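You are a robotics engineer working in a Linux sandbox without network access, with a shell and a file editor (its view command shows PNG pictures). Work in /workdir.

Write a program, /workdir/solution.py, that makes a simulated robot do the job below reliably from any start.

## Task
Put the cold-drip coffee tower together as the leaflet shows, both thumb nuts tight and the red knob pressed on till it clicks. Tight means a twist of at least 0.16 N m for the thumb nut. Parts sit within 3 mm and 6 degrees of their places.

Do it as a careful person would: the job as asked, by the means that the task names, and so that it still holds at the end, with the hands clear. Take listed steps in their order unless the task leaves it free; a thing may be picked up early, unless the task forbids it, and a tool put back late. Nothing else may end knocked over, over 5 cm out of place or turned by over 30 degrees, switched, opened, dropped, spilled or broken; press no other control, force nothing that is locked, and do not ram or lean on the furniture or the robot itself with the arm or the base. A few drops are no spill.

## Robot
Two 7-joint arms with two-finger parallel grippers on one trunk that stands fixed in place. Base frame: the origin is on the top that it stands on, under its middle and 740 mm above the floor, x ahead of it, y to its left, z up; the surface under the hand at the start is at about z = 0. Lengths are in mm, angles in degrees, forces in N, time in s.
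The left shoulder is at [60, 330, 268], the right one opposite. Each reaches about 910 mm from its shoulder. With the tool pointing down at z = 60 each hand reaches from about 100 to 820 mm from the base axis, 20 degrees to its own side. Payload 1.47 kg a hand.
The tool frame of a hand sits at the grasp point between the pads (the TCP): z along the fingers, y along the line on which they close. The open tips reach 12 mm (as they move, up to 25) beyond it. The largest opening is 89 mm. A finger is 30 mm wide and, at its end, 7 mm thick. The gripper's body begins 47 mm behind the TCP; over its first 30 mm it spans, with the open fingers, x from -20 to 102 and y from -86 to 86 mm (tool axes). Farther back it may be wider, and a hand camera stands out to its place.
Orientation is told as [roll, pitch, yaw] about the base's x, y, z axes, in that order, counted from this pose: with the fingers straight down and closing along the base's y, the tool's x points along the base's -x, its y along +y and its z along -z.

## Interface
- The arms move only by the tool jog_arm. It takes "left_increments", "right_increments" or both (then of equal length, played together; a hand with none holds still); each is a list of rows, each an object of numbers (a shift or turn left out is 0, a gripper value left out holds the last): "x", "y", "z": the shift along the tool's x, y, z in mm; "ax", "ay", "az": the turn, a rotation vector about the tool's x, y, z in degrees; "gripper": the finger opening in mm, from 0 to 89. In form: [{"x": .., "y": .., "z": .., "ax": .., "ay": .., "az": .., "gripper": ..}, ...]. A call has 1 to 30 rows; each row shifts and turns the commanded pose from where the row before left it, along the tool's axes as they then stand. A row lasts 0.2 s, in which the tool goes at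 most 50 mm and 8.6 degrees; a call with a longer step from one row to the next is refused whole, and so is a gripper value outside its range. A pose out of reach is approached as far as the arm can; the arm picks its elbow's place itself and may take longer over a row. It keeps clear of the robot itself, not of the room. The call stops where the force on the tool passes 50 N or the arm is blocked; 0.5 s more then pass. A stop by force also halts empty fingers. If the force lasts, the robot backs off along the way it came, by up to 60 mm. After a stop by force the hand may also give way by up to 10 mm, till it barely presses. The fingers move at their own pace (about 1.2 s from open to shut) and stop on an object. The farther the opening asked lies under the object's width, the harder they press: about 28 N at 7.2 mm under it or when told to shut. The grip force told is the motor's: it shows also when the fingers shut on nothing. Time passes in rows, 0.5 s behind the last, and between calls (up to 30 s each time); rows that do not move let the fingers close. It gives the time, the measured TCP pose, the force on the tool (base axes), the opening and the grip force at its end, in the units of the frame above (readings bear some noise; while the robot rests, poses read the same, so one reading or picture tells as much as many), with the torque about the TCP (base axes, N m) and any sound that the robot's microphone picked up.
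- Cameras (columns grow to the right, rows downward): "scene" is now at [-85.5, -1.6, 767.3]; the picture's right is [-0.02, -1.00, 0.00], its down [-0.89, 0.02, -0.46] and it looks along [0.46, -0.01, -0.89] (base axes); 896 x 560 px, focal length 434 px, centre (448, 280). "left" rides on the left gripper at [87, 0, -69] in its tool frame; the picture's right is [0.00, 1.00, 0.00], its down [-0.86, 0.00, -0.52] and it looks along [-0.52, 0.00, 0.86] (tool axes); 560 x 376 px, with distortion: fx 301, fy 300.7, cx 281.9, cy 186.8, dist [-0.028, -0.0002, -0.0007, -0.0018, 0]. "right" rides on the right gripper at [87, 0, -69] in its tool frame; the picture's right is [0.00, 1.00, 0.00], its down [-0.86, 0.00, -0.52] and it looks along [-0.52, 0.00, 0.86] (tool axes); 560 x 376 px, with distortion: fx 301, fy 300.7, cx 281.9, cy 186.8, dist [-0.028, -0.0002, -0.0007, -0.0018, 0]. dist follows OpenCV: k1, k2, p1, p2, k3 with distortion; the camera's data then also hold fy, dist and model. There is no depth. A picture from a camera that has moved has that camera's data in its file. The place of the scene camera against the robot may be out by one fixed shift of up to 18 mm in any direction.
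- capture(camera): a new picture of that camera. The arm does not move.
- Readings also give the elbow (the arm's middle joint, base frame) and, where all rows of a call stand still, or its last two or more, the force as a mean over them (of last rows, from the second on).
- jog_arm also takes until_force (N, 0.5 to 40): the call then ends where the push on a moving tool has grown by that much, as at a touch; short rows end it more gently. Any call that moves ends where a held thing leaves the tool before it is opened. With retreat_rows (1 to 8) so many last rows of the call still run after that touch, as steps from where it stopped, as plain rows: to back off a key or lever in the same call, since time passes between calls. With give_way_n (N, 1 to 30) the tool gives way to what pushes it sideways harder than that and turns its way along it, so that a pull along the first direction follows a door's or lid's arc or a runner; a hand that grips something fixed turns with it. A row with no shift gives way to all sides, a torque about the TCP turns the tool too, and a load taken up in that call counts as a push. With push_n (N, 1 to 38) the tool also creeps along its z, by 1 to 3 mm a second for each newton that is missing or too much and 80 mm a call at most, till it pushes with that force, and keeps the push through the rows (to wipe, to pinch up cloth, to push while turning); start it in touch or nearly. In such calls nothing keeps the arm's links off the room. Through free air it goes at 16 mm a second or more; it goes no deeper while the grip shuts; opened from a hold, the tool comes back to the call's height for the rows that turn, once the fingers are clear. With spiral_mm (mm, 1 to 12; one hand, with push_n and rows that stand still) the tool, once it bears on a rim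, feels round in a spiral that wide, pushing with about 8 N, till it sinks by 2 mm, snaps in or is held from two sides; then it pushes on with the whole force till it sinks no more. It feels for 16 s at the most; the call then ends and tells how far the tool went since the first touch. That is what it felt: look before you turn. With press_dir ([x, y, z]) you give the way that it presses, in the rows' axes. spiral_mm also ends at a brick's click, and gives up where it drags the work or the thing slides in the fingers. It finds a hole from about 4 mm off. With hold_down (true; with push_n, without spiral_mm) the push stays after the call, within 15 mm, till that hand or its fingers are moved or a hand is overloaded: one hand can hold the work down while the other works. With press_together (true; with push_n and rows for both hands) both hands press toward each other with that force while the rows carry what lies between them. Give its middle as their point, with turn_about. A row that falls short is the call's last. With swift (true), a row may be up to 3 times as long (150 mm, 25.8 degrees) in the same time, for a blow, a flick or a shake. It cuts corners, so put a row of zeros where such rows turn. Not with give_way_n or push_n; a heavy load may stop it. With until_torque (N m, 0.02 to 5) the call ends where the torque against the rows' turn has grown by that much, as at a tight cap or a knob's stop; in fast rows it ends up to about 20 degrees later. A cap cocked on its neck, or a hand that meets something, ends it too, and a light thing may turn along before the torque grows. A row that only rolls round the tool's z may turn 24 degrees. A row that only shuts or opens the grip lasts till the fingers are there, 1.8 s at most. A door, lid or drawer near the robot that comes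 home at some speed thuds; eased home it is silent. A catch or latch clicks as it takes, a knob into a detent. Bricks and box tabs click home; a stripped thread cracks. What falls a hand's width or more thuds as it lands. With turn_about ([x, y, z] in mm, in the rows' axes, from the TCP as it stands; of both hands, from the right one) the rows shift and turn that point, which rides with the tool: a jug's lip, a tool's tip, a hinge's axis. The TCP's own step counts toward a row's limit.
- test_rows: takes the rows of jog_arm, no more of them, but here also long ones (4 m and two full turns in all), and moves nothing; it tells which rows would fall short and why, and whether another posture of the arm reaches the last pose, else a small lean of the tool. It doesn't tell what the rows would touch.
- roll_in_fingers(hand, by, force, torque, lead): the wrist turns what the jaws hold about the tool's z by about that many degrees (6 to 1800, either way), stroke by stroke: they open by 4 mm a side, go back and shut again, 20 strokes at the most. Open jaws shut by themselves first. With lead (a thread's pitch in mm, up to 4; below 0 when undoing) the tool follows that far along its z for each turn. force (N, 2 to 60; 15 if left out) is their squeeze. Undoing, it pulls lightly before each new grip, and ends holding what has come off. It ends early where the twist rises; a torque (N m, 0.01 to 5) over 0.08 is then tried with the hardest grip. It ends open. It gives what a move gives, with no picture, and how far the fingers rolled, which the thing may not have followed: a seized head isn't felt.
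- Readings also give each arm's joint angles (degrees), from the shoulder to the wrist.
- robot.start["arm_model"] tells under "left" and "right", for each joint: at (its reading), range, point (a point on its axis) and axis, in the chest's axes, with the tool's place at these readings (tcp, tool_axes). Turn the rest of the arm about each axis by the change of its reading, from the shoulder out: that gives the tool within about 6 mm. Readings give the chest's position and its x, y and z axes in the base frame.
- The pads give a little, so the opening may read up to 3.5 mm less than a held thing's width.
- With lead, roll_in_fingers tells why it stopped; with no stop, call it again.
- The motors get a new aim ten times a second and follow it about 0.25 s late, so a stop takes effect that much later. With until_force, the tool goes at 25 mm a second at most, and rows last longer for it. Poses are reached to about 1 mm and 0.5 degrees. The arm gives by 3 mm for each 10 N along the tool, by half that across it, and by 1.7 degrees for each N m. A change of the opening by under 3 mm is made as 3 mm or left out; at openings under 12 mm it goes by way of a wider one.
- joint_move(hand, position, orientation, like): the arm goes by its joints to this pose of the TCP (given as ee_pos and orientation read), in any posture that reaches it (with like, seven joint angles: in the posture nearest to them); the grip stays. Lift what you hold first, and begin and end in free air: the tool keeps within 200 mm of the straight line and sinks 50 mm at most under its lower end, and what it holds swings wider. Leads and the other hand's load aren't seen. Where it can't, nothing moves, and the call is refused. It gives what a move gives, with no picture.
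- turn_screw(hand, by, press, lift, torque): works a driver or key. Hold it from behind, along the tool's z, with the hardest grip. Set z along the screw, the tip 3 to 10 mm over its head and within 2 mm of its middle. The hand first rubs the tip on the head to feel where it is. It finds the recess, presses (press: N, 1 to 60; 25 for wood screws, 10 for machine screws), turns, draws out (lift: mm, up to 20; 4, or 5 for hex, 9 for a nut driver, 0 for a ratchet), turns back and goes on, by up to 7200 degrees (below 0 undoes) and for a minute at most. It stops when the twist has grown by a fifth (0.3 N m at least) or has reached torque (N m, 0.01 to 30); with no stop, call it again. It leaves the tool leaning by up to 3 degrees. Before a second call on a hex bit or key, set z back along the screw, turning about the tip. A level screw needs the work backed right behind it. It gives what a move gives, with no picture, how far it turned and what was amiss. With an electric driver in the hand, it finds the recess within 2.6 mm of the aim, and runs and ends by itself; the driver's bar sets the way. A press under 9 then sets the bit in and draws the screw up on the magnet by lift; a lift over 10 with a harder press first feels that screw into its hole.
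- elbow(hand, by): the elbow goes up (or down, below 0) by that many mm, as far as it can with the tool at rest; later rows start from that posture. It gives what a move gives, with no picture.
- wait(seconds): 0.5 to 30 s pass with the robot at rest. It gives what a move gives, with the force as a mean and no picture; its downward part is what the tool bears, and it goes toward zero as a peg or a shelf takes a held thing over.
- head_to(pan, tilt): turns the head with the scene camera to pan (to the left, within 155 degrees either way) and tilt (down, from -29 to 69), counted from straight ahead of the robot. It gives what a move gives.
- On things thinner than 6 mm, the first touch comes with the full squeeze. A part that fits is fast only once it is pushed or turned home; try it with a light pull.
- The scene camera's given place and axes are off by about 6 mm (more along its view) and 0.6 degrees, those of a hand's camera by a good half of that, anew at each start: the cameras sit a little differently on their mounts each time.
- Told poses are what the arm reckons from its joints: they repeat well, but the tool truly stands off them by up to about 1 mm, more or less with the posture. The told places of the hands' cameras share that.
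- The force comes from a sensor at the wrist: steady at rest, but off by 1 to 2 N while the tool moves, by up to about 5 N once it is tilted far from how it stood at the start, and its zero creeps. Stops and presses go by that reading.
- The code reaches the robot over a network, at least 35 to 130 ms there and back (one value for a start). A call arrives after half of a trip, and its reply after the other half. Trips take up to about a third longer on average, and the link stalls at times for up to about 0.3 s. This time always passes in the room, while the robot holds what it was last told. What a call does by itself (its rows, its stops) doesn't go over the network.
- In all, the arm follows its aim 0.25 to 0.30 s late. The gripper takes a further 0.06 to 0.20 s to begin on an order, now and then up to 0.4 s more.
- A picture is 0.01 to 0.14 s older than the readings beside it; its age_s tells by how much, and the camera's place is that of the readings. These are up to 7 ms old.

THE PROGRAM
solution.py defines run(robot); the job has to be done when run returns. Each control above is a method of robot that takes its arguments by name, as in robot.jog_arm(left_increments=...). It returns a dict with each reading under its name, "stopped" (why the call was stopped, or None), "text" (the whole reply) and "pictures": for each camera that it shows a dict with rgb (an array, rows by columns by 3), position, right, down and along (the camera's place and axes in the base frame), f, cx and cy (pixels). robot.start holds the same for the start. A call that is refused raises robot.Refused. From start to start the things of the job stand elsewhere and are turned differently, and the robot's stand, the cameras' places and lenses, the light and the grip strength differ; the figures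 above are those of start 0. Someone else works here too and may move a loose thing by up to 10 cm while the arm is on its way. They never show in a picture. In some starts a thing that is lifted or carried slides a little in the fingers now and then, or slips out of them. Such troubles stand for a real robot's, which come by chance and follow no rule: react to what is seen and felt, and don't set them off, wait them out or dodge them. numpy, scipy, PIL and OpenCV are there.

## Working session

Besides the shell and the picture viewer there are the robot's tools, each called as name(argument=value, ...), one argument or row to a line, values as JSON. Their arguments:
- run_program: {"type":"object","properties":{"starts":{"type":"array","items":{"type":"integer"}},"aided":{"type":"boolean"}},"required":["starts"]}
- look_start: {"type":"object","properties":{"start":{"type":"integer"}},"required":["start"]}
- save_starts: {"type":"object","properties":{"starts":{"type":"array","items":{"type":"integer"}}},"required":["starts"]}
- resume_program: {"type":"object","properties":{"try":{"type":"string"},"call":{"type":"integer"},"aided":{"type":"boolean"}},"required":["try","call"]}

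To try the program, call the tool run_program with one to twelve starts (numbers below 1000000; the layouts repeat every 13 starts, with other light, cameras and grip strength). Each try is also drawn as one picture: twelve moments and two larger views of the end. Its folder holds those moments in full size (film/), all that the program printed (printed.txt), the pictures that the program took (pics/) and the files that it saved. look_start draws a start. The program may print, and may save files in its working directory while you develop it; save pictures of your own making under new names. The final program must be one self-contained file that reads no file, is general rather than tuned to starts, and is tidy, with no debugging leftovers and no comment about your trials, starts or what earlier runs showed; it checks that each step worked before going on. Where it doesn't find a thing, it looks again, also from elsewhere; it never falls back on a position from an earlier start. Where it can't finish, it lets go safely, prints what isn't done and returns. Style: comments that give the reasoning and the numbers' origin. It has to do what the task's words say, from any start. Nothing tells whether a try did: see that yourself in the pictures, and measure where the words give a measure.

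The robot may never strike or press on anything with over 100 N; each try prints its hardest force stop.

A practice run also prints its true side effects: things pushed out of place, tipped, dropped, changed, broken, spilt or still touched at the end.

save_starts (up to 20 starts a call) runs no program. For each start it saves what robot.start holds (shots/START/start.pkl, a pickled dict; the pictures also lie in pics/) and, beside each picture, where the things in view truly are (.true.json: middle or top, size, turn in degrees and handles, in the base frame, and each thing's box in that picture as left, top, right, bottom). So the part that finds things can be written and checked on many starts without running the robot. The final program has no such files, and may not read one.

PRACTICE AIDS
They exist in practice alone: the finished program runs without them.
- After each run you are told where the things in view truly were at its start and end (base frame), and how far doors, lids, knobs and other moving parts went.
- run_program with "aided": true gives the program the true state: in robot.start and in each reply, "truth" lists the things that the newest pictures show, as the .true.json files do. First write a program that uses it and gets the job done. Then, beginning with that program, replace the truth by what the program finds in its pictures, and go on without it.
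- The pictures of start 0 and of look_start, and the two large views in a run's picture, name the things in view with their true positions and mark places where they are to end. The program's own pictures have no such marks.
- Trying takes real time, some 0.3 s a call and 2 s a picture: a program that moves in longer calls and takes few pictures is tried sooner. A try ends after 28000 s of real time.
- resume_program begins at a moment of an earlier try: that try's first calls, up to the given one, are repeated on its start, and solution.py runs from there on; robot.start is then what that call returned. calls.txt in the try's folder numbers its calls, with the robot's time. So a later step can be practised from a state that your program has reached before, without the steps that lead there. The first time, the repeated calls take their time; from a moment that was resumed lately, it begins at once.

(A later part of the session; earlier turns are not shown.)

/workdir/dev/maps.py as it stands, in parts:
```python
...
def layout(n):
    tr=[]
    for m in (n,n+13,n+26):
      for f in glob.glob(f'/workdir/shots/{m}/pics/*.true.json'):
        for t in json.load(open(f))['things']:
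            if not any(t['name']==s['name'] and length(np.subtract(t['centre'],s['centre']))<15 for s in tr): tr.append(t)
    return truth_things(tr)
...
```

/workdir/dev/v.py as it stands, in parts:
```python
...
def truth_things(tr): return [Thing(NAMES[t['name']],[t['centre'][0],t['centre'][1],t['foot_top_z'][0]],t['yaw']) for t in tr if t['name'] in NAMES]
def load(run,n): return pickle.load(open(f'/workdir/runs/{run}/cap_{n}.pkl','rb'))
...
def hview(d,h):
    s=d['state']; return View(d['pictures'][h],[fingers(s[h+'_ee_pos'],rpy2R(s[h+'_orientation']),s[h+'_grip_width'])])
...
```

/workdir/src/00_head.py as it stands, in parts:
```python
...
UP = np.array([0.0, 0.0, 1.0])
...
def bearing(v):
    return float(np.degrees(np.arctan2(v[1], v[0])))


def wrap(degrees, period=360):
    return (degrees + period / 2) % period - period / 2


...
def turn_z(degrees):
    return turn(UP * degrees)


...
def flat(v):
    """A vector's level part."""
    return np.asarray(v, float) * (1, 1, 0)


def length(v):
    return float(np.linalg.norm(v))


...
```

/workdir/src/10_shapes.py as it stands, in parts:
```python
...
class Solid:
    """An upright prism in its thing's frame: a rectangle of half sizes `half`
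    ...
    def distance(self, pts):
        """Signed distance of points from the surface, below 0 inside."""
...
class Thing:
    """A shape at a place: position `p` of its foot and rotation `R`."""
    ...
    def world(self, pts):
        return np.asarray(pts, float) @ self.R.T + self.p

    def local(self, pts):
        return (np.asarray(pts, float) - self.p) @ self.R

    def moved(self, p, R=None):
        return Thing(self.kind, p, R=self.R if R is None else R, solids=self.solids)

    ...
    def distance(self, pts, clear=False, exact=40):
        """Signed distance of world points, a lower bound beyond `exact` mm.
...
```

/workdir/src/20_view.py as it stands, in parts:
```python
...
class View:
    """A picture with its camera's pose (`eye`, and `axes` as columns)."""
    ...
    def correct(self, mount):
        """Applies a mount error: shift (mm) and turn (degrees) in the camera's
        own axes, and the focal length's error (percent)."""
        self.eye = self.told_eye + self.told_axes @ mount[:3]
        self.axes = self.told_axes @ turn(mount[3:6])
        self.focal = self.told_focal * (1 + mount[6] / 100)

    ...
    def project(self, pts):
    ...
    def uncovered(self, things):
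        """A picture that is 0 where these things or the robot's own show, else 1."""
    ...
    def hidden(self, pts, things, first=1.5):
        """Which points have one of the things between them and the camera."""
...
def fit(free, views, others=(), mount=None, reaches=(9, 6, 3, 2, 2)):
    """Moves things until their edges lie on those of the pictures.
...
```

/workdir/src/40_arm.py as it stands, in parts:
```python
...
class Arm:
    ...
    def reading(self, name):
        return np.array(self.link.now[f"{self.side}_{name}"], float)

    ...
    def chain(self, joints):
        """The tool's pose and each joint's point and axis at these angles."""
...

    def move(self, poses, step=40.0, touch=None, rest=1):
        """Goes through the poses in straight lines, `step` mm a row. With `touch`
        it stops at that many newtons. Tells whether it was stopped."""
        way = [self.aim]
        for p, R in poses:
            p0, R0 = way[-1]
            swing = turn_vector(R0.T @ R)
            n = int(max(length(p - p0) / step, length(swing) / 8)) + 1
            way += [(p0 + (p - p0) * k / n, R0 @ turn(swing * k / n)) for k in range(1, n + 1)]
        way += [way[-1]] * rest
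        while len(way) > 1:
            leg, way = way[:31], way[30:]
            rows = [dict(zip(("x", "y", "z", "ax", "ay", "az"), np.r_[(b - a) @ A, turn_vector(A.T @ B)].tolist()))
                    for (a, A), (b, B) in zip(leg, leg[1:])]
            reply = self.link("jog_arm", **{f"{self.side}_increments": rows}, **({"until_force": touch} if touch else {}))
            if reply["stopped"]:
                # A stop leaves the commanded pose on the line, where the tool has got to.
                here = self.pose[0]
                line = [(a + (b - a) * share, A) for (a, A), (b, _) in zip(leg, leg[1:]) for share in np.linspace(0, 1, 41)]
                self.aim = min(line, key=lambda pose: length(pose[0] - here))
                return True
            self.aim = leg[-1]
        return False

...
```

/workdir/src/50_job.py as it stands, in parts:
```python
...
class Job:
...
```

View /workdir/start0/pics/000_scene.png

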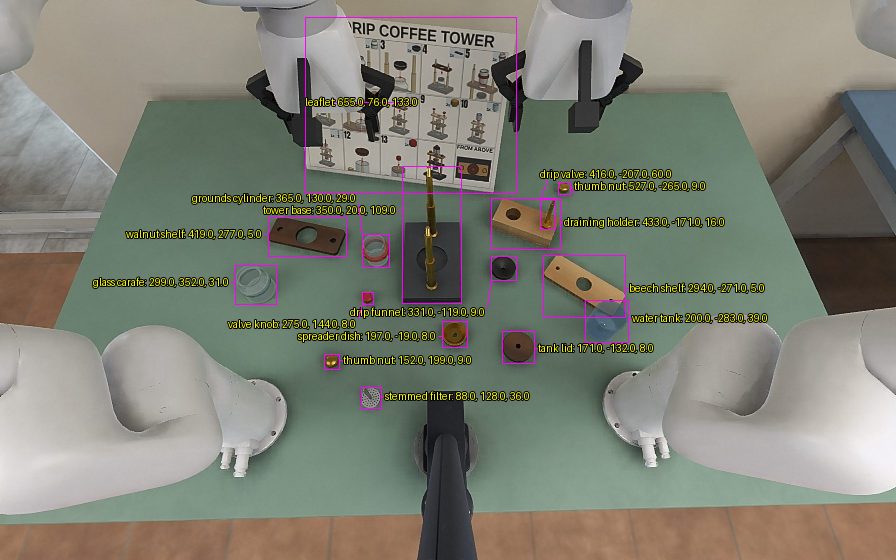

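```bash
cd /workdir && cat dev/t_search.py dev/t_plan.py dev/t_parts.py dev/maps.py dev/wire.py; ls runs shots
```

```text
exec(open('/workdir/dev/v.py').read())
for s in map(int,sys.argv[1:]):
    run=f'008_start{s}'; sc=load(run,'park'); scene=View(sc['pictures']['scene']); tr=[]
    ds={h:[load(run,f'{h}_{i}') for i in ('park',0,1,2,3,4,5,'mast')] for h in ('left','right')}
    for d in [sc]+ds['left']+ds['right']:
        for t in d['truth']:
            if not any(t['name']==u['name'] and length(np.subtract(t['centre'],u['centre']))<15 for u in tr): tr.append(t)
    T=truth_things(tr); fixed=[Thing('mast',(0,0,0)),Thing('column',(60,330,0)),Thing('column',(60,-330,0))]
    def err(t):
        c=[u for u in T if u.kind==t.kind]
        if not c: return '?'
        u=min(c,key=lambda u:length(u.p-t.p)); return '%.0f'%length(flat(u.p-t.p))+('' if t.is_round else '/%.0f'%wrap(u.yaw-t.yaw,360 if t.kind=='leaflet' else 180))
    t0=time.time(); m=Map([scene]); out=[]
    for k in ('base','leaflet'):
        q,t=m.best(k,fixed); out.append('%s %.2f %s'%(k,q,err(t)))
    b=[t for t in T if t.kind=='base'][0].moved([t for t in T if t.kind=='base'][0].p); views=[]
    for h in ds:
        vs=[hview(d,h) for d in ds[h]]; mt=np.zeros(7); fit([(b,[10,10,.5,.2,.2,3])],vs[1:7],mount=mt,reaches=(16,12,8,5,3,2))
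        for v in vs: v.correct(mt)
        views+=vs
    mt=np.zeros(7); q=fit([(b,[0]*6)],[scene],mount=mt,reaches=(16,12,8,5,3,2)); out.append('scenecal %.2f %s'%(q[0],mt))
    print(s,', '.join(out),'%.0fs'%(time.time()-t0)); t0=time.time()
    m=Map([scene]+views); known=fixed+[b]; out=[]
    for k in ('leaflet','tank','walnut','beech','holder','lid','dish','funnel','cylinder','carafe','filter','nut','nut','knob'):
        q,t=m.best(k,known); known.append(t); q2,t2=m.best(k,known) if t.is_round else (0,0); out.append('%s %.2f(%.2f) %s'%(k[:4],q,q2,err(t)))
    print('   ',', '.join(out),'%.0fs'%(time.time()-t0))
exec(open('/workdir/dev/v.py').read())
import json
def note(*a): print(*a)
class Fake: pass
for n in map(int,sys.argv[1:]):
    r=Fake(); r.start=pickle.load(open(f'/workdir/shots/{n}/start.pkl','rb')); j=Job(r)
    tr=[]
    for m in (n,n+13,n+26):
      for f in glob.glob(f'/workdir/shots/{m}/pics/*.true.json'):
        for t in json.load(open(f))['things']:
            if not any(t['name']==s['name'] and length(np.subtract(t['centre'],s['centre']))<15 for s in tr): tr.append(t)
    ts=truth_things(tr); j.tower=[t for t in ts if t.kind=='base']; j.loose=[t for t in ts if t.kind!='base']
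    for a in j.arms:
        p=a.shoulder+(230,0,540); j.link.now[a.side+'_ee_pos']=p; j.link.now[a.side+'_joint angles']=a.solve(p,tool_axes(0))
    out=[]; t0=time.time()
    for st in STEPS:
        c=[t for t in j.loose if t.kind==st.kind]
        if not c: out.append(st.kind+':MISSING')
        else:
            try:
                g,d=j.plan(st,c[0]); pl=j.best_place(st,g.arm,g.tilt)
                out.append('%s:%s%s %.0f/%.0f%s'%(st.kind[:4],g.arm.side[0],'' if not g.tilt else '(%d)'%g.tilt,g.score,pl.score,'' if d else ' RELOC'))
            except Trouble as e: out.append(st.kind+':NONE')
            j.loose.remove(c[0])
        j.tower.append(j.seat_of(st))
    print(n,'%.0fs'%(time.time()-t0),', '.join(out))
exec(open('/workdir/dev/v.py').read())
import copy
kinds=sys.argv[1].split(','); runs=sys.argv[2:]
ims=[]
for kind in kinds:
    S0=SHAPES[kind]; th={}
    for z in sorted({s.z0 for s in S0}|{s.z1 for s in S0})[1:]: th['z%g'%z]=z
    for i,s in enumerate(S0):
        th['r%d'%i]=s.r0
        if s.r1!=s.r0: th['t%d'%i]=s.r1
        if s.half.any(): th['hx'],th['hy']=s.half
        for x,r in s.holes:
            th['h%d_%d'%(i,x!=0)]=r
            if x: th['px']=abs(x)
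    def build(t,_=None):
        return [Solid(s.colour,t.get('z%g'%s.z0,0),t['z%g'%s.z1],t['r%d'%i],t.get('t%d'%i),half=(t['hx'],t['hy']) if s.half.any() else (0,0),holes=[(np.sign(x)*t.get('px',0),t['h%d_%d'%(i,x!=0)]) for x,r in s.holes],through=s.through) for i,s in enumerate(S0)]
    t0=dict(th); data=[]
    for run in runs:
        for i,ev,k,line in events(run):
            if k!=kind or ev not in('hover','held','measure','check'): continue
            l=look(run,i); al=l.tower+l.loose
            if ev in('hover','held'): t=min([t for t in l.loose if t.kind==kind],key=lambda t:length(t.p-l.pose[0])); t.p[2]=6 if kind=='valve' else round(t.p[2]/10)*10; sz=.25
            elif ev=='measure': t=l.held; sz=.5
            else: t=l.tower[-1]; sz=1
            data.append((l,t,[x for x in al if x is not t],sz,ev))
    for it in range(4):
        H=np.eye(len(th))/1.5**2; g=-H@np.array([th[k]-t0[k] for k in th]); qs=[]
        for l,t,oth,sz,ev in data:
            u=Thing(kind,t.p,R=t.R,solids=build(th))
            q=fit([(u,[3,3,sz,.2,.2,0 if u.is_round else 1])],[l.view],oth,reaches=(7,5,3,2.5) if it==0 else (4,2.5)); qs.append(q[0])
            t.p[:2]=u.p[:2]; l.u=u
            if q[0]>.2: a,c=schur(shape_rows({kind:build},th),cut=[3,2,1.5,1.5][it]); H+=a; g+=c
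        d=np.linalg.solve(H,g)
        for k,x in zip(th,d): th[k]+=x
    sd=np.sqrt(np.diag(np.linalg.inv(H)))
    print(kind,len(data),'q %.2f min %.2f'%(np.mean(qs),min(qs)),' '.join('%s=%.2f(%.1f)'%(k,th[k],s) for k,s in zip(th,sd)))
    for l,t,oth,sz,ev in [d for d in data if d[4]=='held'][:1]+[d for d in data if d[4]=='measure'][1:2]:
        c=l.view.project(l.u.p+UP*l.u.height/2).round().astype(int); x0=np.clip(c[0]-80,0,400); y0=np.clip(c[1]-95,0,376-170)
        l.view.near+=oth; ims.append(overlay(l.view,[l.u],2,(x0,y0,x0+160,y0+170) if l.u.is_round else (150,0,420,376)))
if len(ims)%2: ims.append(ims[0]*0)
cv2.imwrite('/workdir/tmp/%s.png'%kinds[0],np.vstack([np.hstack(ims[0::2]),np.hstack(ims[1::2])]) if ims[0].shape[0]<400 else np.hstack(ims[:3]))
exec(open('/workdir/dev/v.py').read())
import json
def layout(n):
    tr=[]
    for m in (n,n+13,n+26):
      for f in glob.glob(f'/workdir/shots/{m}/pics/*.true.json'):
        for t in json.load(open(f))['things']:
            if not any(t['name']==s['name'] and length(np.subtract(t['centre'],s['centre']))<15 for s in tr): tr.append(t)
    return truth_things(tr)
if __name__=='__main__':
  ims=[]
  for n in map(int,sys.argv[1:]):
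    im=np.full((420,520,3),255,np.uint8); f=lambda p:np.c_[260-p[:,1]*.55,400-p[:,0]*.55].round().astype(np.int32)
    for t in layout(n)+[Thing('mast',(0,0,0)),Thing('column',(60,330,0)),Thing('column',(60,-330,0))]:
        for s in t.solids[:4]: cv2.polylines(im,[f(t.world(s.outline(True,4)[0]))],True,(0,0,0),1)
        cv2.putText(im,t.kind[:4],tuple(int(v) for v in f(t.p[None])[0]),0,.4,(0,0,255))
    cv2.putText(im,str(n),(5,20),0,.7,(255,0,0),2); ims.append(im)
  cv2.imwrite('/workdir/tmp/a.png',np.hstack(ims))
import sys,re
run,pat=sys.argv[1:3]
for l in open(f'/workdir/runs/{run}/wire.txt'):
    if re.search(pat,l):
        head,_,t=l.strip().partition(' -> '); side='left' if 'left' in head else 'right' if 'right' in head else ''
        keep=[]
        for x in t.split(' | '):
            if re.match(r'(chest|head pan|stops so far|\w+ joints allow|\w+_elbow|\w+_joint angles|\w+_mean force)',x): continue
            if re.match('(left|right)_',x):
                if side and not x.startswith(side): continue
                x=x.split('_',1)[1]
            keep.append(x)
        print(head[:150],'->',' | '.join(keep))
runs:
002_start1
003_start8
004_start8
006_start1
006_start8
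007_start1
008_start13
008_start16
008_start17
008_start18
008_start20
008_start23
009_start13
009_start16
009_start26
010_start13
011_start16
011_start18
011_start22
011_start26

shots:
0
1
10
1003
11
12
13
14
16
17
2
26
29
3
4
5
50000
6
7
8
9
```

```bash
cd /workdir && cat > tmp/a.py <<'E'
exec(open('/workdir/dev/v.py').read())
exec(open('/workdir/dev/maps.py').read().split("if __name__")[0].split('\n',1)[1])
for n in range(13):
    T=layout(n); l=[t for t in T if t.kind=='leaflet'][0]; b=[t for t in T if t.kind=='base'][0]; h=[t for t in T if t.kind=='holder']; v=[t for t in T if t.kind=='valve']
    print(n,'leaf',l.p,'yaw %.0f'%l.yaw,'back vs bearing %.0f'%wrap(l.yaw+90-bearing(l.p)),'base',b.p,'%.0f'%b.yaw, h[0].local(v[0].p) if h and v else '')
ims=[]
for s in (16,17):
    ims.append(load(f'008_start{s}','park')['pictures']['scene']['rgb'][:,:,::-1])
cv2.imwrite('tmp/a.png',np.vstack(ims))
E
python3 tmp/a.py; python3 dev/wire.py 011_start22 'roll_in|joint_move' | cut -c1-600
```

```text
0 leaf [655.  76.   0.] yaw -100 back vs bearing -17 base [350.  20.   0.] -1 [39.81 -0.19  6.  ]
1 leaf [659.  18.   0.] yaw -79 back vs bearing 9 base [331.  -3.   0.] -89 [40.01 -0.4   6.  ]
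2 leaf [ 619. -145.    0.] yaw -85 back vs bearing 18 base [290. -49.   0.] -78 [40.01  0.3   6.  ]
3 leaf [431. 357.   0.] yaw -3 back vs bearing 47 base [500.  71.   0.] 55 [39.11  0.41  6.  ]
4 leaf [602. -49.   0.] yaw -82 back vs bearing 13 base [220.  86.   0.] -6 [40.  1.  6.]
5 leaf [659. 146.   0.] yaw -82 back vs bearing -4 base [340. 189.   0.] -88 [40.01  0.4   6.  ]
6 leaf [ 645. -101.    0.] yaw -83 back vs bearing 16 base [324. -57.   0.] -90 [39.99 -0.7   6.  ]
7 leaf [637.  37.   0.] yaw -97 back vs bearing -10 base [325.  50.   0.] -90 [40.2 -0.5  6. ]
8 leaf [638.  45.   0.] yaw -95 back vs bearing -9 base [317.  15.   0.] -91 [40.01 -0.3   6.  ]
9 leaf [639.  82.   0.] yaw -95 back vs bearing -12 base [290.   0.   0.] -76 [40.45 -0.33  6.  ]
10 leaf [658.  75.   0.] yaw -87 back vs bearing -4 base [321.  93.   0.] -86 [41.   -0.49  6.  ]
11 leaf [652.  15.   0.] yaw -100 back vs bearing -11 base [338. 185.   0.] -10 [40.45  0.33  6.  ]
12 leaf [630.  30.   0.] yaw -95 back vs bearing -8 base [310.   3.   0.] 152 [40.16 -0.08  6.  ]
joint_move {'hand': 'left', 'position': [290.06600000000003, 329.788, 540.0], 'orientation': [0.0, 0.0, 180.0], 'like': [-0.02813464552596165, -30.375 -> t: 6.4 | ee_pos: [290.2, 330.1, 540.3] | orientation: [0.2, 0.3, 179.9] | force: [-0.1, 0.0, 0.4] | wrist_torque: [-0.01, -0.01, -0.01] | grip_width: 88.8 | gripper_force: 0.0
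joint_move {'hand': 'right', 'position': [289.93399999999997, -330.212, 540.0], 'orientation': [0.0, 0.0, 180.0], 'like': [0.003039662241175639, -30.3 -> t: 9.9 | ee_pos: [289.7, -330.0, 539.8] | orientation: [0.2, 0.1, 179.9] | force: [0.0, 0.0, 0.0] | wrist_torque: [0.0, 0.01, 0.0] | grip_width: 88.8 | gripper_force: 0.2
joint_move {'hand': 'left', 'position': [175.06600000000003, 528.9738428704209, 540.0], 'orientation': [0.0, 0.0, -120.00000000000001], 'like': [-60.0 -> t: 50.4 | ee_pos: [175.5, 529.0, 540.4] | orientation: [0.1, 0.1, -120.2] | force: [0.3, 0.3, 0.1] | wrist_torque: [-0.04, 0.05, -0.02] | grip_width: 88.8 | gripper_force: 0.0
joint_move {'hand': 'right', 'position': [174.93400000000003, -529.3978428704208, 540.0], 'orientation': [0.0, 0.0, 119.99999999999999], 'like': [-59. -> t: 89.6 | ee_pos: [175.2, -529.5, 540.2] | orientation: [0.0, 0.1, 120.0] | force: [0.3, -0.3, 0.1] | wrist_torque: [0.03, 0.05, -0.01] | grip_width: 88.8 | gripper_force: 0.0
joint_move {'hand': 'right', 'position': [174.93400000000003, -529.3978428704208, 540.0], 'orientation': [0.0, 0.0, 119.99999999999999], 'like': [-59. -> t: 175.9 | ee_pos: [174.9, -529.6, 539.8] | orientation: [0.1, 0.1, 120.1] | force: [0.2, -0.1, -0.1] | wrist_torque: [-0.01, 0.04, -0.01] | grip_width: 88.8 | gripper_force: 0.1
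roll_in_fingers {'hand': 'left', 'by': 1800, 'force': 15, 'torque': 0.22, 'lead': 1} -> t: 567.4 | ee_pos: [275.7, 56.3, 245.0] | orientation: [-0.4, -0.2, -30.3] | force: [0.2, -0.2, 0.1] | wrist_torque: [0.02, 0.04, -0.04] | grip_width: 36.8 | gripper_force: 0.0 | fingers rolled: 1060.0 | strokes: 7
roll_in_fingers {'hand': 'left', 'by': 1800, 'force': 15, 'torque': 0.22, 'lead': 1} -> t: 627.3 | ee_pos: [275.5, 56.2, 243.1] | orientation: [-0.4, 0.4, -31.0] | force: [-0.1, -0.5, 0.1] | wrist_torque: [0.05, -0.03, -0.03] | grip_width: 35.5 | gripper_force: 0.1 | fingers rolled: 900.0 | strokes: 6
roll_in_fingers {'hand': 'left', 'by': 1800, 'force': 15, 'torque': 0.22, 'lead': 1} -> t: 671.8 | ee_pos: [275.8, 56.2, 241.6] | orientation: [-0.1, -0.7, 176.3] | force: [-0.2, -0.3, 0.0] | wrist_torque: [0.03, -0.03, -0.05] | grip_width: 36.4 | gripper_force: 0.0 | fingers rolled: 386.0 | strokes: 5 | stopped: the twist at the wrist rose to the torque asked for
roll_in_fingers {'hand': 'left', 'by': 1800, 'force': 15, 'torque': 0.22, 'lead': 1} -> t: 755.1 | ee_pos: [309.5, -63.6, 252.3] | orientation: [12.2, -8.6, 62.9] | force: [-0.3, -1.2, 0.8] | wrist_torque: [0.02, 0.0, -0.04] | grip_width: 0.0 | gripper_force: 22.7 | fingers rolled: 469.0 | strokes: 4 | stopped: the grip shut on nothing
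roll_in_fingers {'hand': 'left', 'by': 1800, 'force': 15, 'torque': 0.22, 'lead': 1} -> t: 757.1 | ee_pos: [309.6, -63.5, 252.3] | orientation: [12.2, -8.6, 62.9] | force: [-0.3, -0.9, 0.8] | wrist_torque: [0.03, 0.0, -0.05] | grip_width: 0.0 | gripper_force: 22.9 | fingers rolled: 0.0 | strokes: 0 | stopped: the jaws are shut, and hold nothing
roll_in_fingers {'hand': 'left', 'by': 1800, 'force': 15, 'torque': 0.22, 'lead': 1} -> t: 759.2 | ee_pos: [309.6, -63.5, 252.3] | orientation: [12.2, -8.6, 62.9] | force: [-0.3, -0.9, 0.6] | wrist_torque: [0.04, 0.0, -0.04] | grip_width: 0.0 | gripper_force: 22.9 | fingers rolled: 0.0 | strokes: 0 | stopped: the jaws are shut, and hold nothing
```

View /workdir/tmp/a.png

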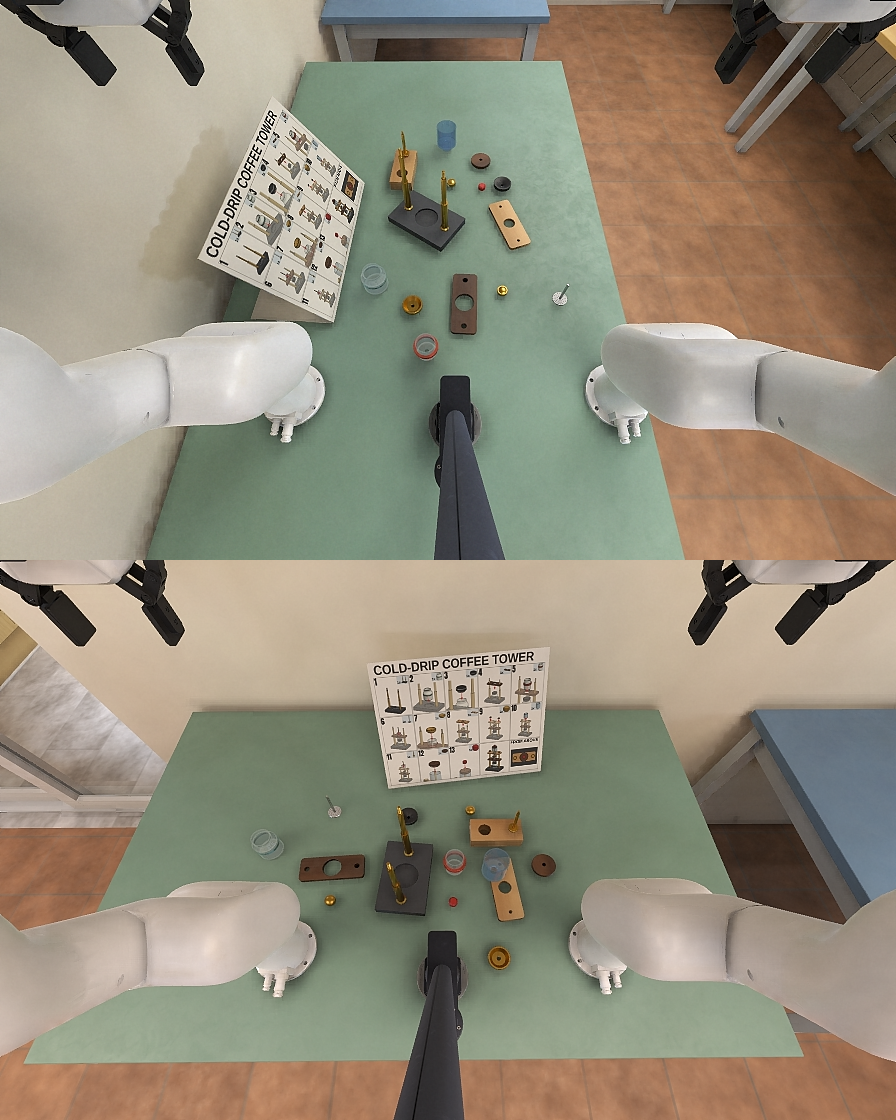

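```bash
cd /workdir && cat > src/30_search.py <<'E'


# ---------------------------------------------------------------- search

def cut(colour, z, r, half=(0, 0), holes=()):
    """A level cut through a thing: its colour and height, its outline, and the
    outline of the band round it, in which that colour is not expected."""
    return colour, z, Solid(colour, -1e3, 1e3, r, half=half, holes=holes), Solid(colour, -1e3, 1e3, r + 12, half=half)


def leaflet_cut(z, front):
    """A strip of the leaflet's sloping face; it has a border only at its ends and under its foot."""
    middle = 0.73 * z - 81
    return ("white", z, Solid("white", -1e3, 1e3, 0, half=(209, 14), at=(0, middle)),
            Solid("white", -1e3, 1e3, 0, half=(270, 14 + front / 2), at=(0, middle - front / 2)))


# What to look for. A tall thing is cut twice: only at its true place do both cuts fit.
CUTS = {
    "leaflet": [leaflet_cut(0, 20), leaflet_cut(0, 20), leaflet_cut(50, 0), leaflet_cut(100, 0)],
    "base": [cut("black", 4, 1, (84, 54)), cut("black", 22, 1, (84, 54))],
    "carafe": [cut("glass", 3, 29), cut("glass", 45, 27), cut("glass", 62, 23)],
    "funnel": [cut("black", 12, 24)],
    "walnut": [cut("brown", 7, 8, (67, 21), [(0, 20)])],
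    "cylinder": [cut("red", 35, 26, holes=[(0, 19)])],
    "filter": [cut("white", 1, 17)],
    "dish": [cut("brass", 12, 23)],
    "beech": [cut("beech", 7, 8, (67, 21), [(0, 13)])],
    "nut": [cut("brass", 12, 11.7)],
    "tank": [cut("blue", 21, 28), cut("blue", 77, 28)],
    "valve": [cut("brass", 38, 12), cut("brass", 70, 4), cut("brass", 100, 4)],
    "lid": [cut("brown", 12, 28)],
    "knob": [cut("red", 7, 10)],
    "holder": [cut("beech", 3, 2, (60, 28)), cut("beech", 31, 2, (60, 28))],
}
CELL = 2.5  # mm; about a pixel of the scene camera


class Map:
    """Pictures laid over each other on the table, within `reach` mm of a middle."""

    def __init__(self, views, middle=(400, 0), reach=(560, 720)):
        self.views = views
        ticks = [np.arange(m - r, m + r, CELL) for m, r in zip(middle, np.broadcast_to(reach, 2))]
        self.grid = np.stack(np.meshgrid(*ticks, [0.0], indexing="ij"), -1)[:, :, 0]
        self.pixels = {}

    def evidence(self, colour, z, masks):
        """For each cell of the level z: 1 if it has that colour, -1 if one sees the
        table through it, 0 if it is hidden. One view's say is enough for 0.8."""
        if z not in self.pixels:
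            coarse = self.grid[::4, ::4] + z * UP
            size = (4 * coarse.shape[1], 4 * coarse.shape[0])
            self.pixels[z] = [cv2.resize(view.project(coarse + (1.5 * CELL, 1.5 * CELL, 0)).astype(np.float32), size)
                              [:self.grid.shape[0], :self.grid.shape[1]] for view in self.views]
        votes = np.zeros(self.grid.shape[:2] + (2,), np.float32)
        for view, px, mask in zip(self.views, self.pixels[z], masks):
            odds = np.dstack([view.odds[colour] * mask, view.odds["table"] * mask])
            votes += cv2.remap(odds, px, None, cv2.INTER_LINEAR)
        return (votes[..., 0] - votes[..., 1]) / (votes.sum(2) + 0.25)

    @staticmethod
    def pattern(inner, outer, yaw):
        """Weights that add up to 1/2 inside an outline and to -1/2 in the band round it."""
        n = int((length(np.abs(outer.at) + outer.half) + outer.r0) / CELL) + 1
        ticks = CELL * np.arange(-n, n + 1)
        pts = np.stack(np.meshgrid(ticks, ticks, [0.0], indexing="ij"), -1)[:, :, 0] @ turn_z(yaw)
        gap = inner.distance(pts)
        inside = np.clip(0.5 - gap / CELL, 0, 1)
        band = np.clip(np.minimum(gap - 1.5, -outer.distance(pts)) / CELL, 0, 1)
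        return (inside / inside.sum() - band / band.sum()).astype(np.float32) / 2

    def best(self, kind, known, shunned=()):
        """The likeliest place for a thing among the known ones, and its score from 0 to 1."""
        thing = Thing(kind, (0, 0, 0))
        masks = [view.uncovered(known) for view in self.views]
        layers = [(self.evidence(colour, z, masks), inner, outer) for colour, z, inner, outer in CUTS[kind]]
        free = np.ones(self.grid.shape[:2], np.float32)
        for other in known:
            # Parts may stand on a shelf, but not in anything else.
            if other.height > 10 or not thing.is_round:
                free[other.distance(self.grid + 3 * UP) < 5] = 0
        for place in shunned:
            free[np.linalg.norm(self.grid - flat(place), axis=2) < 20] = 0

        def at_yaw(yaw):
            score = free * np.mean([cv2.filter2D(layer, -1, self.pattern(inner, outer, yaw), borderType=cv2.BORDER_CONSTANT)
                                    for layer, inner, outer in layers], axis=0)
            return float(score.max()), yaw, np.unravel_index(score.argmax(), score.shape)

        found = at_yaw(0.0)
        if not thing.is_round:
            found = max(map(at_yaw, np.arange(0, 360 if kind == "leaflet" else 180, 6.0)))
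            found = max(map(at_yaw, found[1] + np.arange(-3, 3.1, 1.5)))
        return found[0], Thing(kind, self.grid[found[2]], found[1])
E
python3 - <<'E'
import re
s=open('/workdir/src/40_arm.py').read()
s=s.replace('''    def move(self, poses,''','''    def body(self):
        """The arm and its hand as they stand, as things that hide others."""
        (p, R), points = self.pose, self.chain(self.reading("joint angles"))[2]
        parts = [Thing("hand", p, R=R, solids=[Solid("black", -170, 30, 20, half=(75, 70), at=(25, 0))])]
        for a, b in zip(points[[1, 3, 5]], points[[3, 5, 6]]):
            along = Rotation.align_vectors([b - a], [UP])[0].as_matrix()
            parts.append(Thing("link", a, R=along, solids=[Solid("white", -60, length(b - a) + 60, 70)]))
        return parts

    def move(self, poses,''')
open('/workdir/src/40_arm.py','w').write(s)
E
cat > dev/t_search.py <<'E'
exec(open('/workdir/dev/v.py').read())
class Fake: pass
def data(s):
    run=f'008_start{s}'; sc=load(run,'park'); tr=[]
    r=Fake(); r.start=pickle.load(open(f'/workdir/shots/{s%13}/start.pkl','rb')); j=Job(r)
    def bodies(d,but=None):
        j.link.now.update({k:v for k,v in d['state'].items() if k!='pictures'}); return [b for a in j.arms if a.side!=but for b in a.body()]
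    scene=View(sc['pictures']['scene'],bodies(sc))
    ds={h:[load(run,f'{h}_{i}') for i in ('park',0,1,2,3,4,5,'mast')] for h in ('left','right')}
    for d in [sc]+ds['left']+ds['right']:
        for t in d['truth']:
            if not any(t['name']==u['name'] and length(np.subtract(t['centre'],u['centre']))<15 for u in tr): tr.append(t)
    vs={}
    for h in ds:
        vs[h]=[hview(d,h) for d in ds[h]]
        for v,d in zip(vs[h],ds[h]): v.near+=bodies(d,h)
    return j,scene,vs,truth_things(tr)
def err(t,T):
    c=[u for u in T if u.kind==t.kind]
    if not c: return '?'
    u=min(c,key=lambda u:length(u.p-t.p)); return '%.0f'%length(flat(u.p-t.p))+('' if t.is_round else '/%.0f'%wrap(u.yaw-t.yaw,360 if t.kind=='leaflet' else 180))
if __name__=='__main__':
  for s in map(int,sys.argv[1:]):
    j,scene,V,T=data(s); fixed=j.fixed
    t0=time.time(); m=Map([scene]); out=[]
    for k in ('leaflet','base'):
        q,t=m.best(k,fixed); out.append('%s %.2f %s'%(k,q,err(t,T)))
    b=[t for t in T if t.kind=='base'][0]; b=b.moved(b.p); views=[]
    for h,vs in V.items():
        mt=np.zeros(7); fit([(b,[10,10,.5,.2,.2,3])],vs[1:7],mount=mt,reaches=(16,12,8,5,3,2))
        for v in vs: v.correct(mt)
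        views+=vs
    mt=np.zeros(7); q=fit([(b,[0]*6)],[scene],mount=mt,reaches=(16,12,8,5,3,2)); out.append('scenecal %.2f %s'%(q[0],mt))
    print(s,', '.join(out),'%.0fs'%(time.time()-t0)); t0=time.time()
    m=Map([scene]+views); known=fixed+[b]; out=[]
    for k in ('leaflet','tank','walnut','beech','holder','lid','dish','funnel','cylinder','carafe','filter','nut','nut','knob'):
        q,t=(Map([scene]) if k=='leaflet' else m).best(k,known); known.append(t); q2,t2=m.best(k,known) if t.is_round else (0,0); out.append('%s %.2f(%.2f) %s'%(k[:4],q,q2,err(t,T)))
        if k=='holder':
            c=[Map(m.views,t.world((x,0,0))[:2],25).best('valve',[u for u in known if u is not t]) for x in (-40,40)]; c.sort(key=lambda c:-c[0]); known.append(c[0][1]); out.append('valve %.2f(%.2f) %s'%(c[0][0],c[1][0],err(c[0][1],T)))
    print('   ',', '.join(out),'%.0fs'%(time.time()-t0))
E
(python3 dev/t_search.py 13 16 17 > tmp/o1 2>&1 & python3 dev/t_search.py 18 20 23 > tmp/o2 2>&1; wait); cat tmp/o1 tmp/o2
```

```text
13 leaflet 0.67 21/0, base 0.51 11/0, scenecal 0.87 [-2.91  2.58 -1.28 -0.66 -0.37 -0.33 -0.06] 11s
    leaf 0.69(0.00) 4/-1, tank 0.60(0.20) 1, waln 0.91(0.00) 2/0, beec 0.91(0.00) 2/-0, hold 0.59(0.00) 1/0, valve 0.48(0.19) 4, lid 0.93(0.51) 2, dish 0.90(0.56) 1, funn 0.90(0.37) 2, cyli 0.89(0.14) 0, cara 0.39(0.20) 2, filt 0.91(0.33) 3, nut 0.85(0.76) 2, nut 0.76(0.61) 3, knob 0.92(0.24) 3 23s
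16 leaflet 0.54 28/0, base 0.43 15/1, scenecal 0.89 [-2.26 -0.13 -1.55  0.06 -0.56 -0.1  -0.07] 12s
    leaf 0.54(0.00) 24/0, tank 0.62(0.24) 0, waln 0.94(0.00) 1/0, beec 0.90(0.00) 1/-0, hold 0.62(0.00) 2/-0, valve 0.47(0.23) 1, lid 0.87(0.52) 2, dish 0.90(0.50) 1, funn 0.79(0.45) 0, cyli 0.76(0.19) 3, cara 0.51(0.19) 1, filt 0.89(0.47) 3, nut 0.89(0.85) 1, nut 0.85(0.69) 1, knob 0.86(0.26) 3 23s
17 leaflet 0.68 18/0, base 0.44 17/2, scenecal 0.83 [ 2.31  0.63  1.77 -0.1   0.83  0.2   0.08] 10s
    leaf 0.69(0.00) 4/0, tank 0.48(0.24) 5, waln 0.94(0.00) 0/-0, beec 0.78(0.00) 1/-0, hold 0.62(0.00) 3/2, valve 0.48(0.20) 3, lid 0.91(0.52) 1, dish 0.78(0.57) 2, funn 0.91(0.39) 3, cyli 0.88(0.15) 1, cara 0.44(0.22) 2, filt 0.92(0.40) 2, nut 0.91(0.84) 0, nut 0.84(0.67) 1, knob 0.94(0.27) 1 21s
18 leaflet 0.72 7/0, base 0.49 12/0, scenecal 0.87 [-1.67 -0.43 -0.92  0.13 -0.29  0.11 -0.04] 11s
    leaf 0.71(0.00) 1/0, tank 0.66(0.20) 2, waln 0.94(0.00) 2/0, beec 0.93(0.00) 3/0, hold 0.66(0.00) 2/1, valve 0.45(0.24) 2, lid 0.90(0.47) 2, dish 0.89(0.57) 1, funn 0.91(0.39) 2, cyli 0.66(0.14) 1, cara 0.31(0.20) 3, filt 0.90(0.34) 0, nut 0.90(0.90) 1, nut 0.90(0.67) 2, knob 0.87(0.25) 2 22s
20 leaflet 0.67 36/0, base 0.46 25/0, scenecal 0.89 [-1.1   5.83  0.33 -1.29  0.09 -0.4   0.01] 11s
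    leaf 0.72(0.00) 4/0, tank 0.66(0.20) 1, waln 0.94(0.00) 1/0, beec 0.87(0.00) 3/-1, hold 0.64(0.00) 2/-0, valve 0.40(0.22) 2, lid 0.94(0.51) 0, dish 0.82(0.49) 0, funn 0.84(0.37) 2, cyli 0.85(0.14) 2, cara 0.48(0.19) 3, filt 0.91(0.35) 2, nut 0.92(0.91) 1, nut 0.91(0.63) 0, knob 0.85(0.24) 2 23s
23 leaflet 0.69 21/0, base 0.50 17/-0, scenecal 0.87 [ 3.09  1.37 -1.53 -0.73  0.72 -0.03 -0.07] 10s
    leaf 0.72(0.00) 4/0, tank 0.46(0.28) 5, waln 0.94(0.00) 0/0, beec 0.80(0.00) 2/-0, hold 0.60(0.00) 1/0, valve 0.48(0.27) 3, lid 0.91(0.47) 1, dish 0.86(0.55) 1, funn 0.90(0.34) 0, cyli 0.86(0.15) 1, cara 0.41(0.21) 5, filt 0.89(0.36) 3, nut 0.91(0.79) 2, nut 0.79(0.68) 1, knob 0.93(0.26) 2 21s
```

```bash
cd /workdir && cat > tmp/a.py <<'E'
__name__='x'
exec(open('/workdir/dev/t_search.py').read())
def ab(m,t,known):
    masks=[v.uncovered(known) for v in m.views]; A=[];B=[]
    i=np.unravel_index(np.linalg.norm(m.grid-flat(t.p),axis=2).argmin(),m.grid.shape[:2])
    for c,z,inn,out in CUTS[t.kind]:
        e=m.evidence(c,z,masks); p=m.pattern(inn,out,t.yaw)
        A.append(2*cv2.filter2D(e,-1,np.maximum(p,0))[i]); B.append(2*cv2.filter2D(e,-1,np.minimum(p,0))[i])
    return '%.2f/%.2f'%(np.mean(A),np.mean(B))
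for s in map(int,sys.argv[1:]):
    j,scene,V,T=data(s); b=[t for t in T if t.kind=='base'][0]; views=[]
    for h,vs in V.items():
        mt=np.zeros(7); fit([(b,[10,10,.5,.2,.2,3])],vs[1:7],mount=mt,reaches=(16,12,8,5,3,2))
        for v in vs: v.correct(mt)
        views+=vs
    mt=np.zeros(7); q=fit([(b,[0]*6)],[scene],mount=mt,reaches=(16,12,8,5,3,2))
    for name,vs in (('all',[scene]+views),('few',[scene,V['left'][0],V['right'][0]])):
        m=Map(vs); out=[]
        for k in ('carafe','tank','nut','filter','funnel','cylinder','knob'):
            t=[t for t in T if t.kind==k][0]; known=j.fixed+[u for u in T if u is not t]
            q,f=m.best(k,known); q2,f2=m.best(k,known+[t]); out.append('%s %s e%s (%s)'%(k[:4],ab(m,f,known),err(f,T),ab(m,f2,known+[t])))
        print(s,name,', '.join(out))
E
(python3 tmp/a.py 13 16 17 > tmp/o1 2>&1 & python3 tmp/a.py 18 20 23 > tmp/o2 2>&1; wait); cat tmp/o1 tmp/o2
```

```text
13 all cara 0.40/0.37 e2 (-0.29/0.68), tank 0.94/0.26 e1 (-0.45/0.78), nut 0.96/0.73 e2 (0.61/-0.09), filt 0.86/0.96 e3 (0.37/0.28), funn 0.93/0.86 e2 (0.78/-0.46), cyli 0.93/0.85 e0 (-0.17/0.45), knob 0.96/0.88 e3 (-0.01/0.50)
13 few cara 0.40/0.56 e2 (-0.10/0.48), tank 0.80/0.32 e1 (-0.12/0.42), nut 0.90/0.67 e2 (-0.19/0.65), filt 0.80/0.90 e1 (0.71/-0.23), funn 0.86/0.79 e2 (0.78/-0.46), cyli 0.82/0.58 e0 (-0.12/0.41), knob 0.89/0.71 e1 (-0.08/0.60)
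16 all cara 0.60/0.43 e1 (-0.03/0.39), tank 0.93/0.31 e0 (-0.24/0.60), nut 0.95/0.83 e1 (-0.02/0.52), filt 0.86/0.93 e3 (0.58/0.26), funn 0.93/0.64 e0 (-0.06/0.56), cyli 0.93/0.60 e3 (-0.01/0.39), knob 0.96/0.75 e3 (-0.05/0.58)
16 few cara 0.56/0.46 e2 (-0.23/0.52), tank 0.79/0.18 e2 (-0.10/0.41), nut 0.75/0.24 e1 (-0.18/0.65), filt 0.79/0.83 e3 (0.58/0.25), funn 0.74/0.43 e0 (0.41/-0.02), cyli 0.77/0.52 e3 (-0.03/0.37), knob 0.76/0.37 e3 (-0.12/0.66)
17 all cara 0.50/0.38 e2 (-0.24/0.69), tank 0.59/0.31 e2 (-0.02/0.58), nut 0.96/0.71 e1 (-0.02/0.57), filt 0.90/0.95 e2 (0.55/0.24), funn 0.94/0.88 e3 (0.70/-0.09), cyli 0.95/0.82 e1 (0.51/-0.24), knob 0.97/0.91 e1 (0.55/-0.01)
17 few cara 0.37/0.51 e2 (-0.02/0.40), tank 0.51/0.19 e6 (-0.04/0.43), nut 0.78/0.58 e2 (-0.21/0.78), filt 0.72/0.77 e2 (0.73/-0.19), funn 0.77/0.65 e0 (0.72/-0.17), cyli 0.80/0.54 e1 (-0.09/0.38), knob 0.86/0.68 e1 (-0.10/0.73)
18 all cara 0.39/0.24 e3 (-0.22/0.64), tank 0.94/0.38 e2 (-0.45/0.80), nut 0.96/0.83 e2 (-0.02/0.51), filt 0.86/0.94 e0 (0.29/0.36), funn 0.91/0.90 e2 (-0.01/0.55), cyli 0.91/0.42 e1 (-0.17/0.46), knob 0.96/0.77 e2 (0.00/0.49)
18 few cara 0.08/0.55 e5 (-0.17/0.52), tank 0.83/0.42 e2 (-0.13/0.55), nut 0.77/0.55 e2 (-0.25/0.75), filt 0.77/0.84 e3 (0.45/0.18), funn 0.79/0.83 e3 (0.77/-0.44), cyli 0.62/0.15 e2 (-0.10/0.38), knob 0.89/0.74 e2 (-0.10/0.65)
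20 all cara 0.58/0.38 e3 (-0.03/0.49), tank 0.96/0.37 e1 (-0.20/0.52), nut 0.97/0.85 e0 (0.07/0.47), filt 0.89/0.93 e2 (0.47/0.24), funn 0.89/0.78 e2 (0.35/0.12), cyli 0.93/0.77 e2 (0.23/0.02), knob 0.97/0.74 e2 (0.01/0.48)
20 few cara 0.60/0.34 e2 (-0.02/0.43), tank 0.90/0.31 e1 (-0.03/0.40), nut 0.88/0.64 e0 (-0.12/0.66), filt 0.72/0.77 e2 (0.59/0.01), funn 0.76/0.75 e1 (0.78/-0.49), cyli 0.75/0.59 e2 (-0.15/0.40), knob 0.84/0.58 e1 (-0.04/0.61)
23 all cara 0.37/0.44 e5 (-0.02/0.53), tank 0.44/0.33 e3 (-0.01/0.60), nut 0.96/0.86 e2 (-0.02/0.57), filt 0.88/0.90 e3 (0.45/0.27), funn 0.93/0.87 e0 (0.66/-0.20), cyli 0.93/0.79 e1 (-0.01/0.36), knob 0.96/0.90 e2 (-0.06/0.58)
23 few cara 0.33/0.50 e2 (-0.05/0.46), tank 0.36/0.32 e3 (-0.01/0.50), nut 0.77/0.52 e2 (-0.09/0.64), filt 0.78/0.77 e3 (0.47/0.18), funn 0.85/0.80 e0 (0.66/-0.20), cyli 0.64/0.26 e1 (-0.10/0.38), knob 0.85/0.71 e2 (-0.03/0.61)
```

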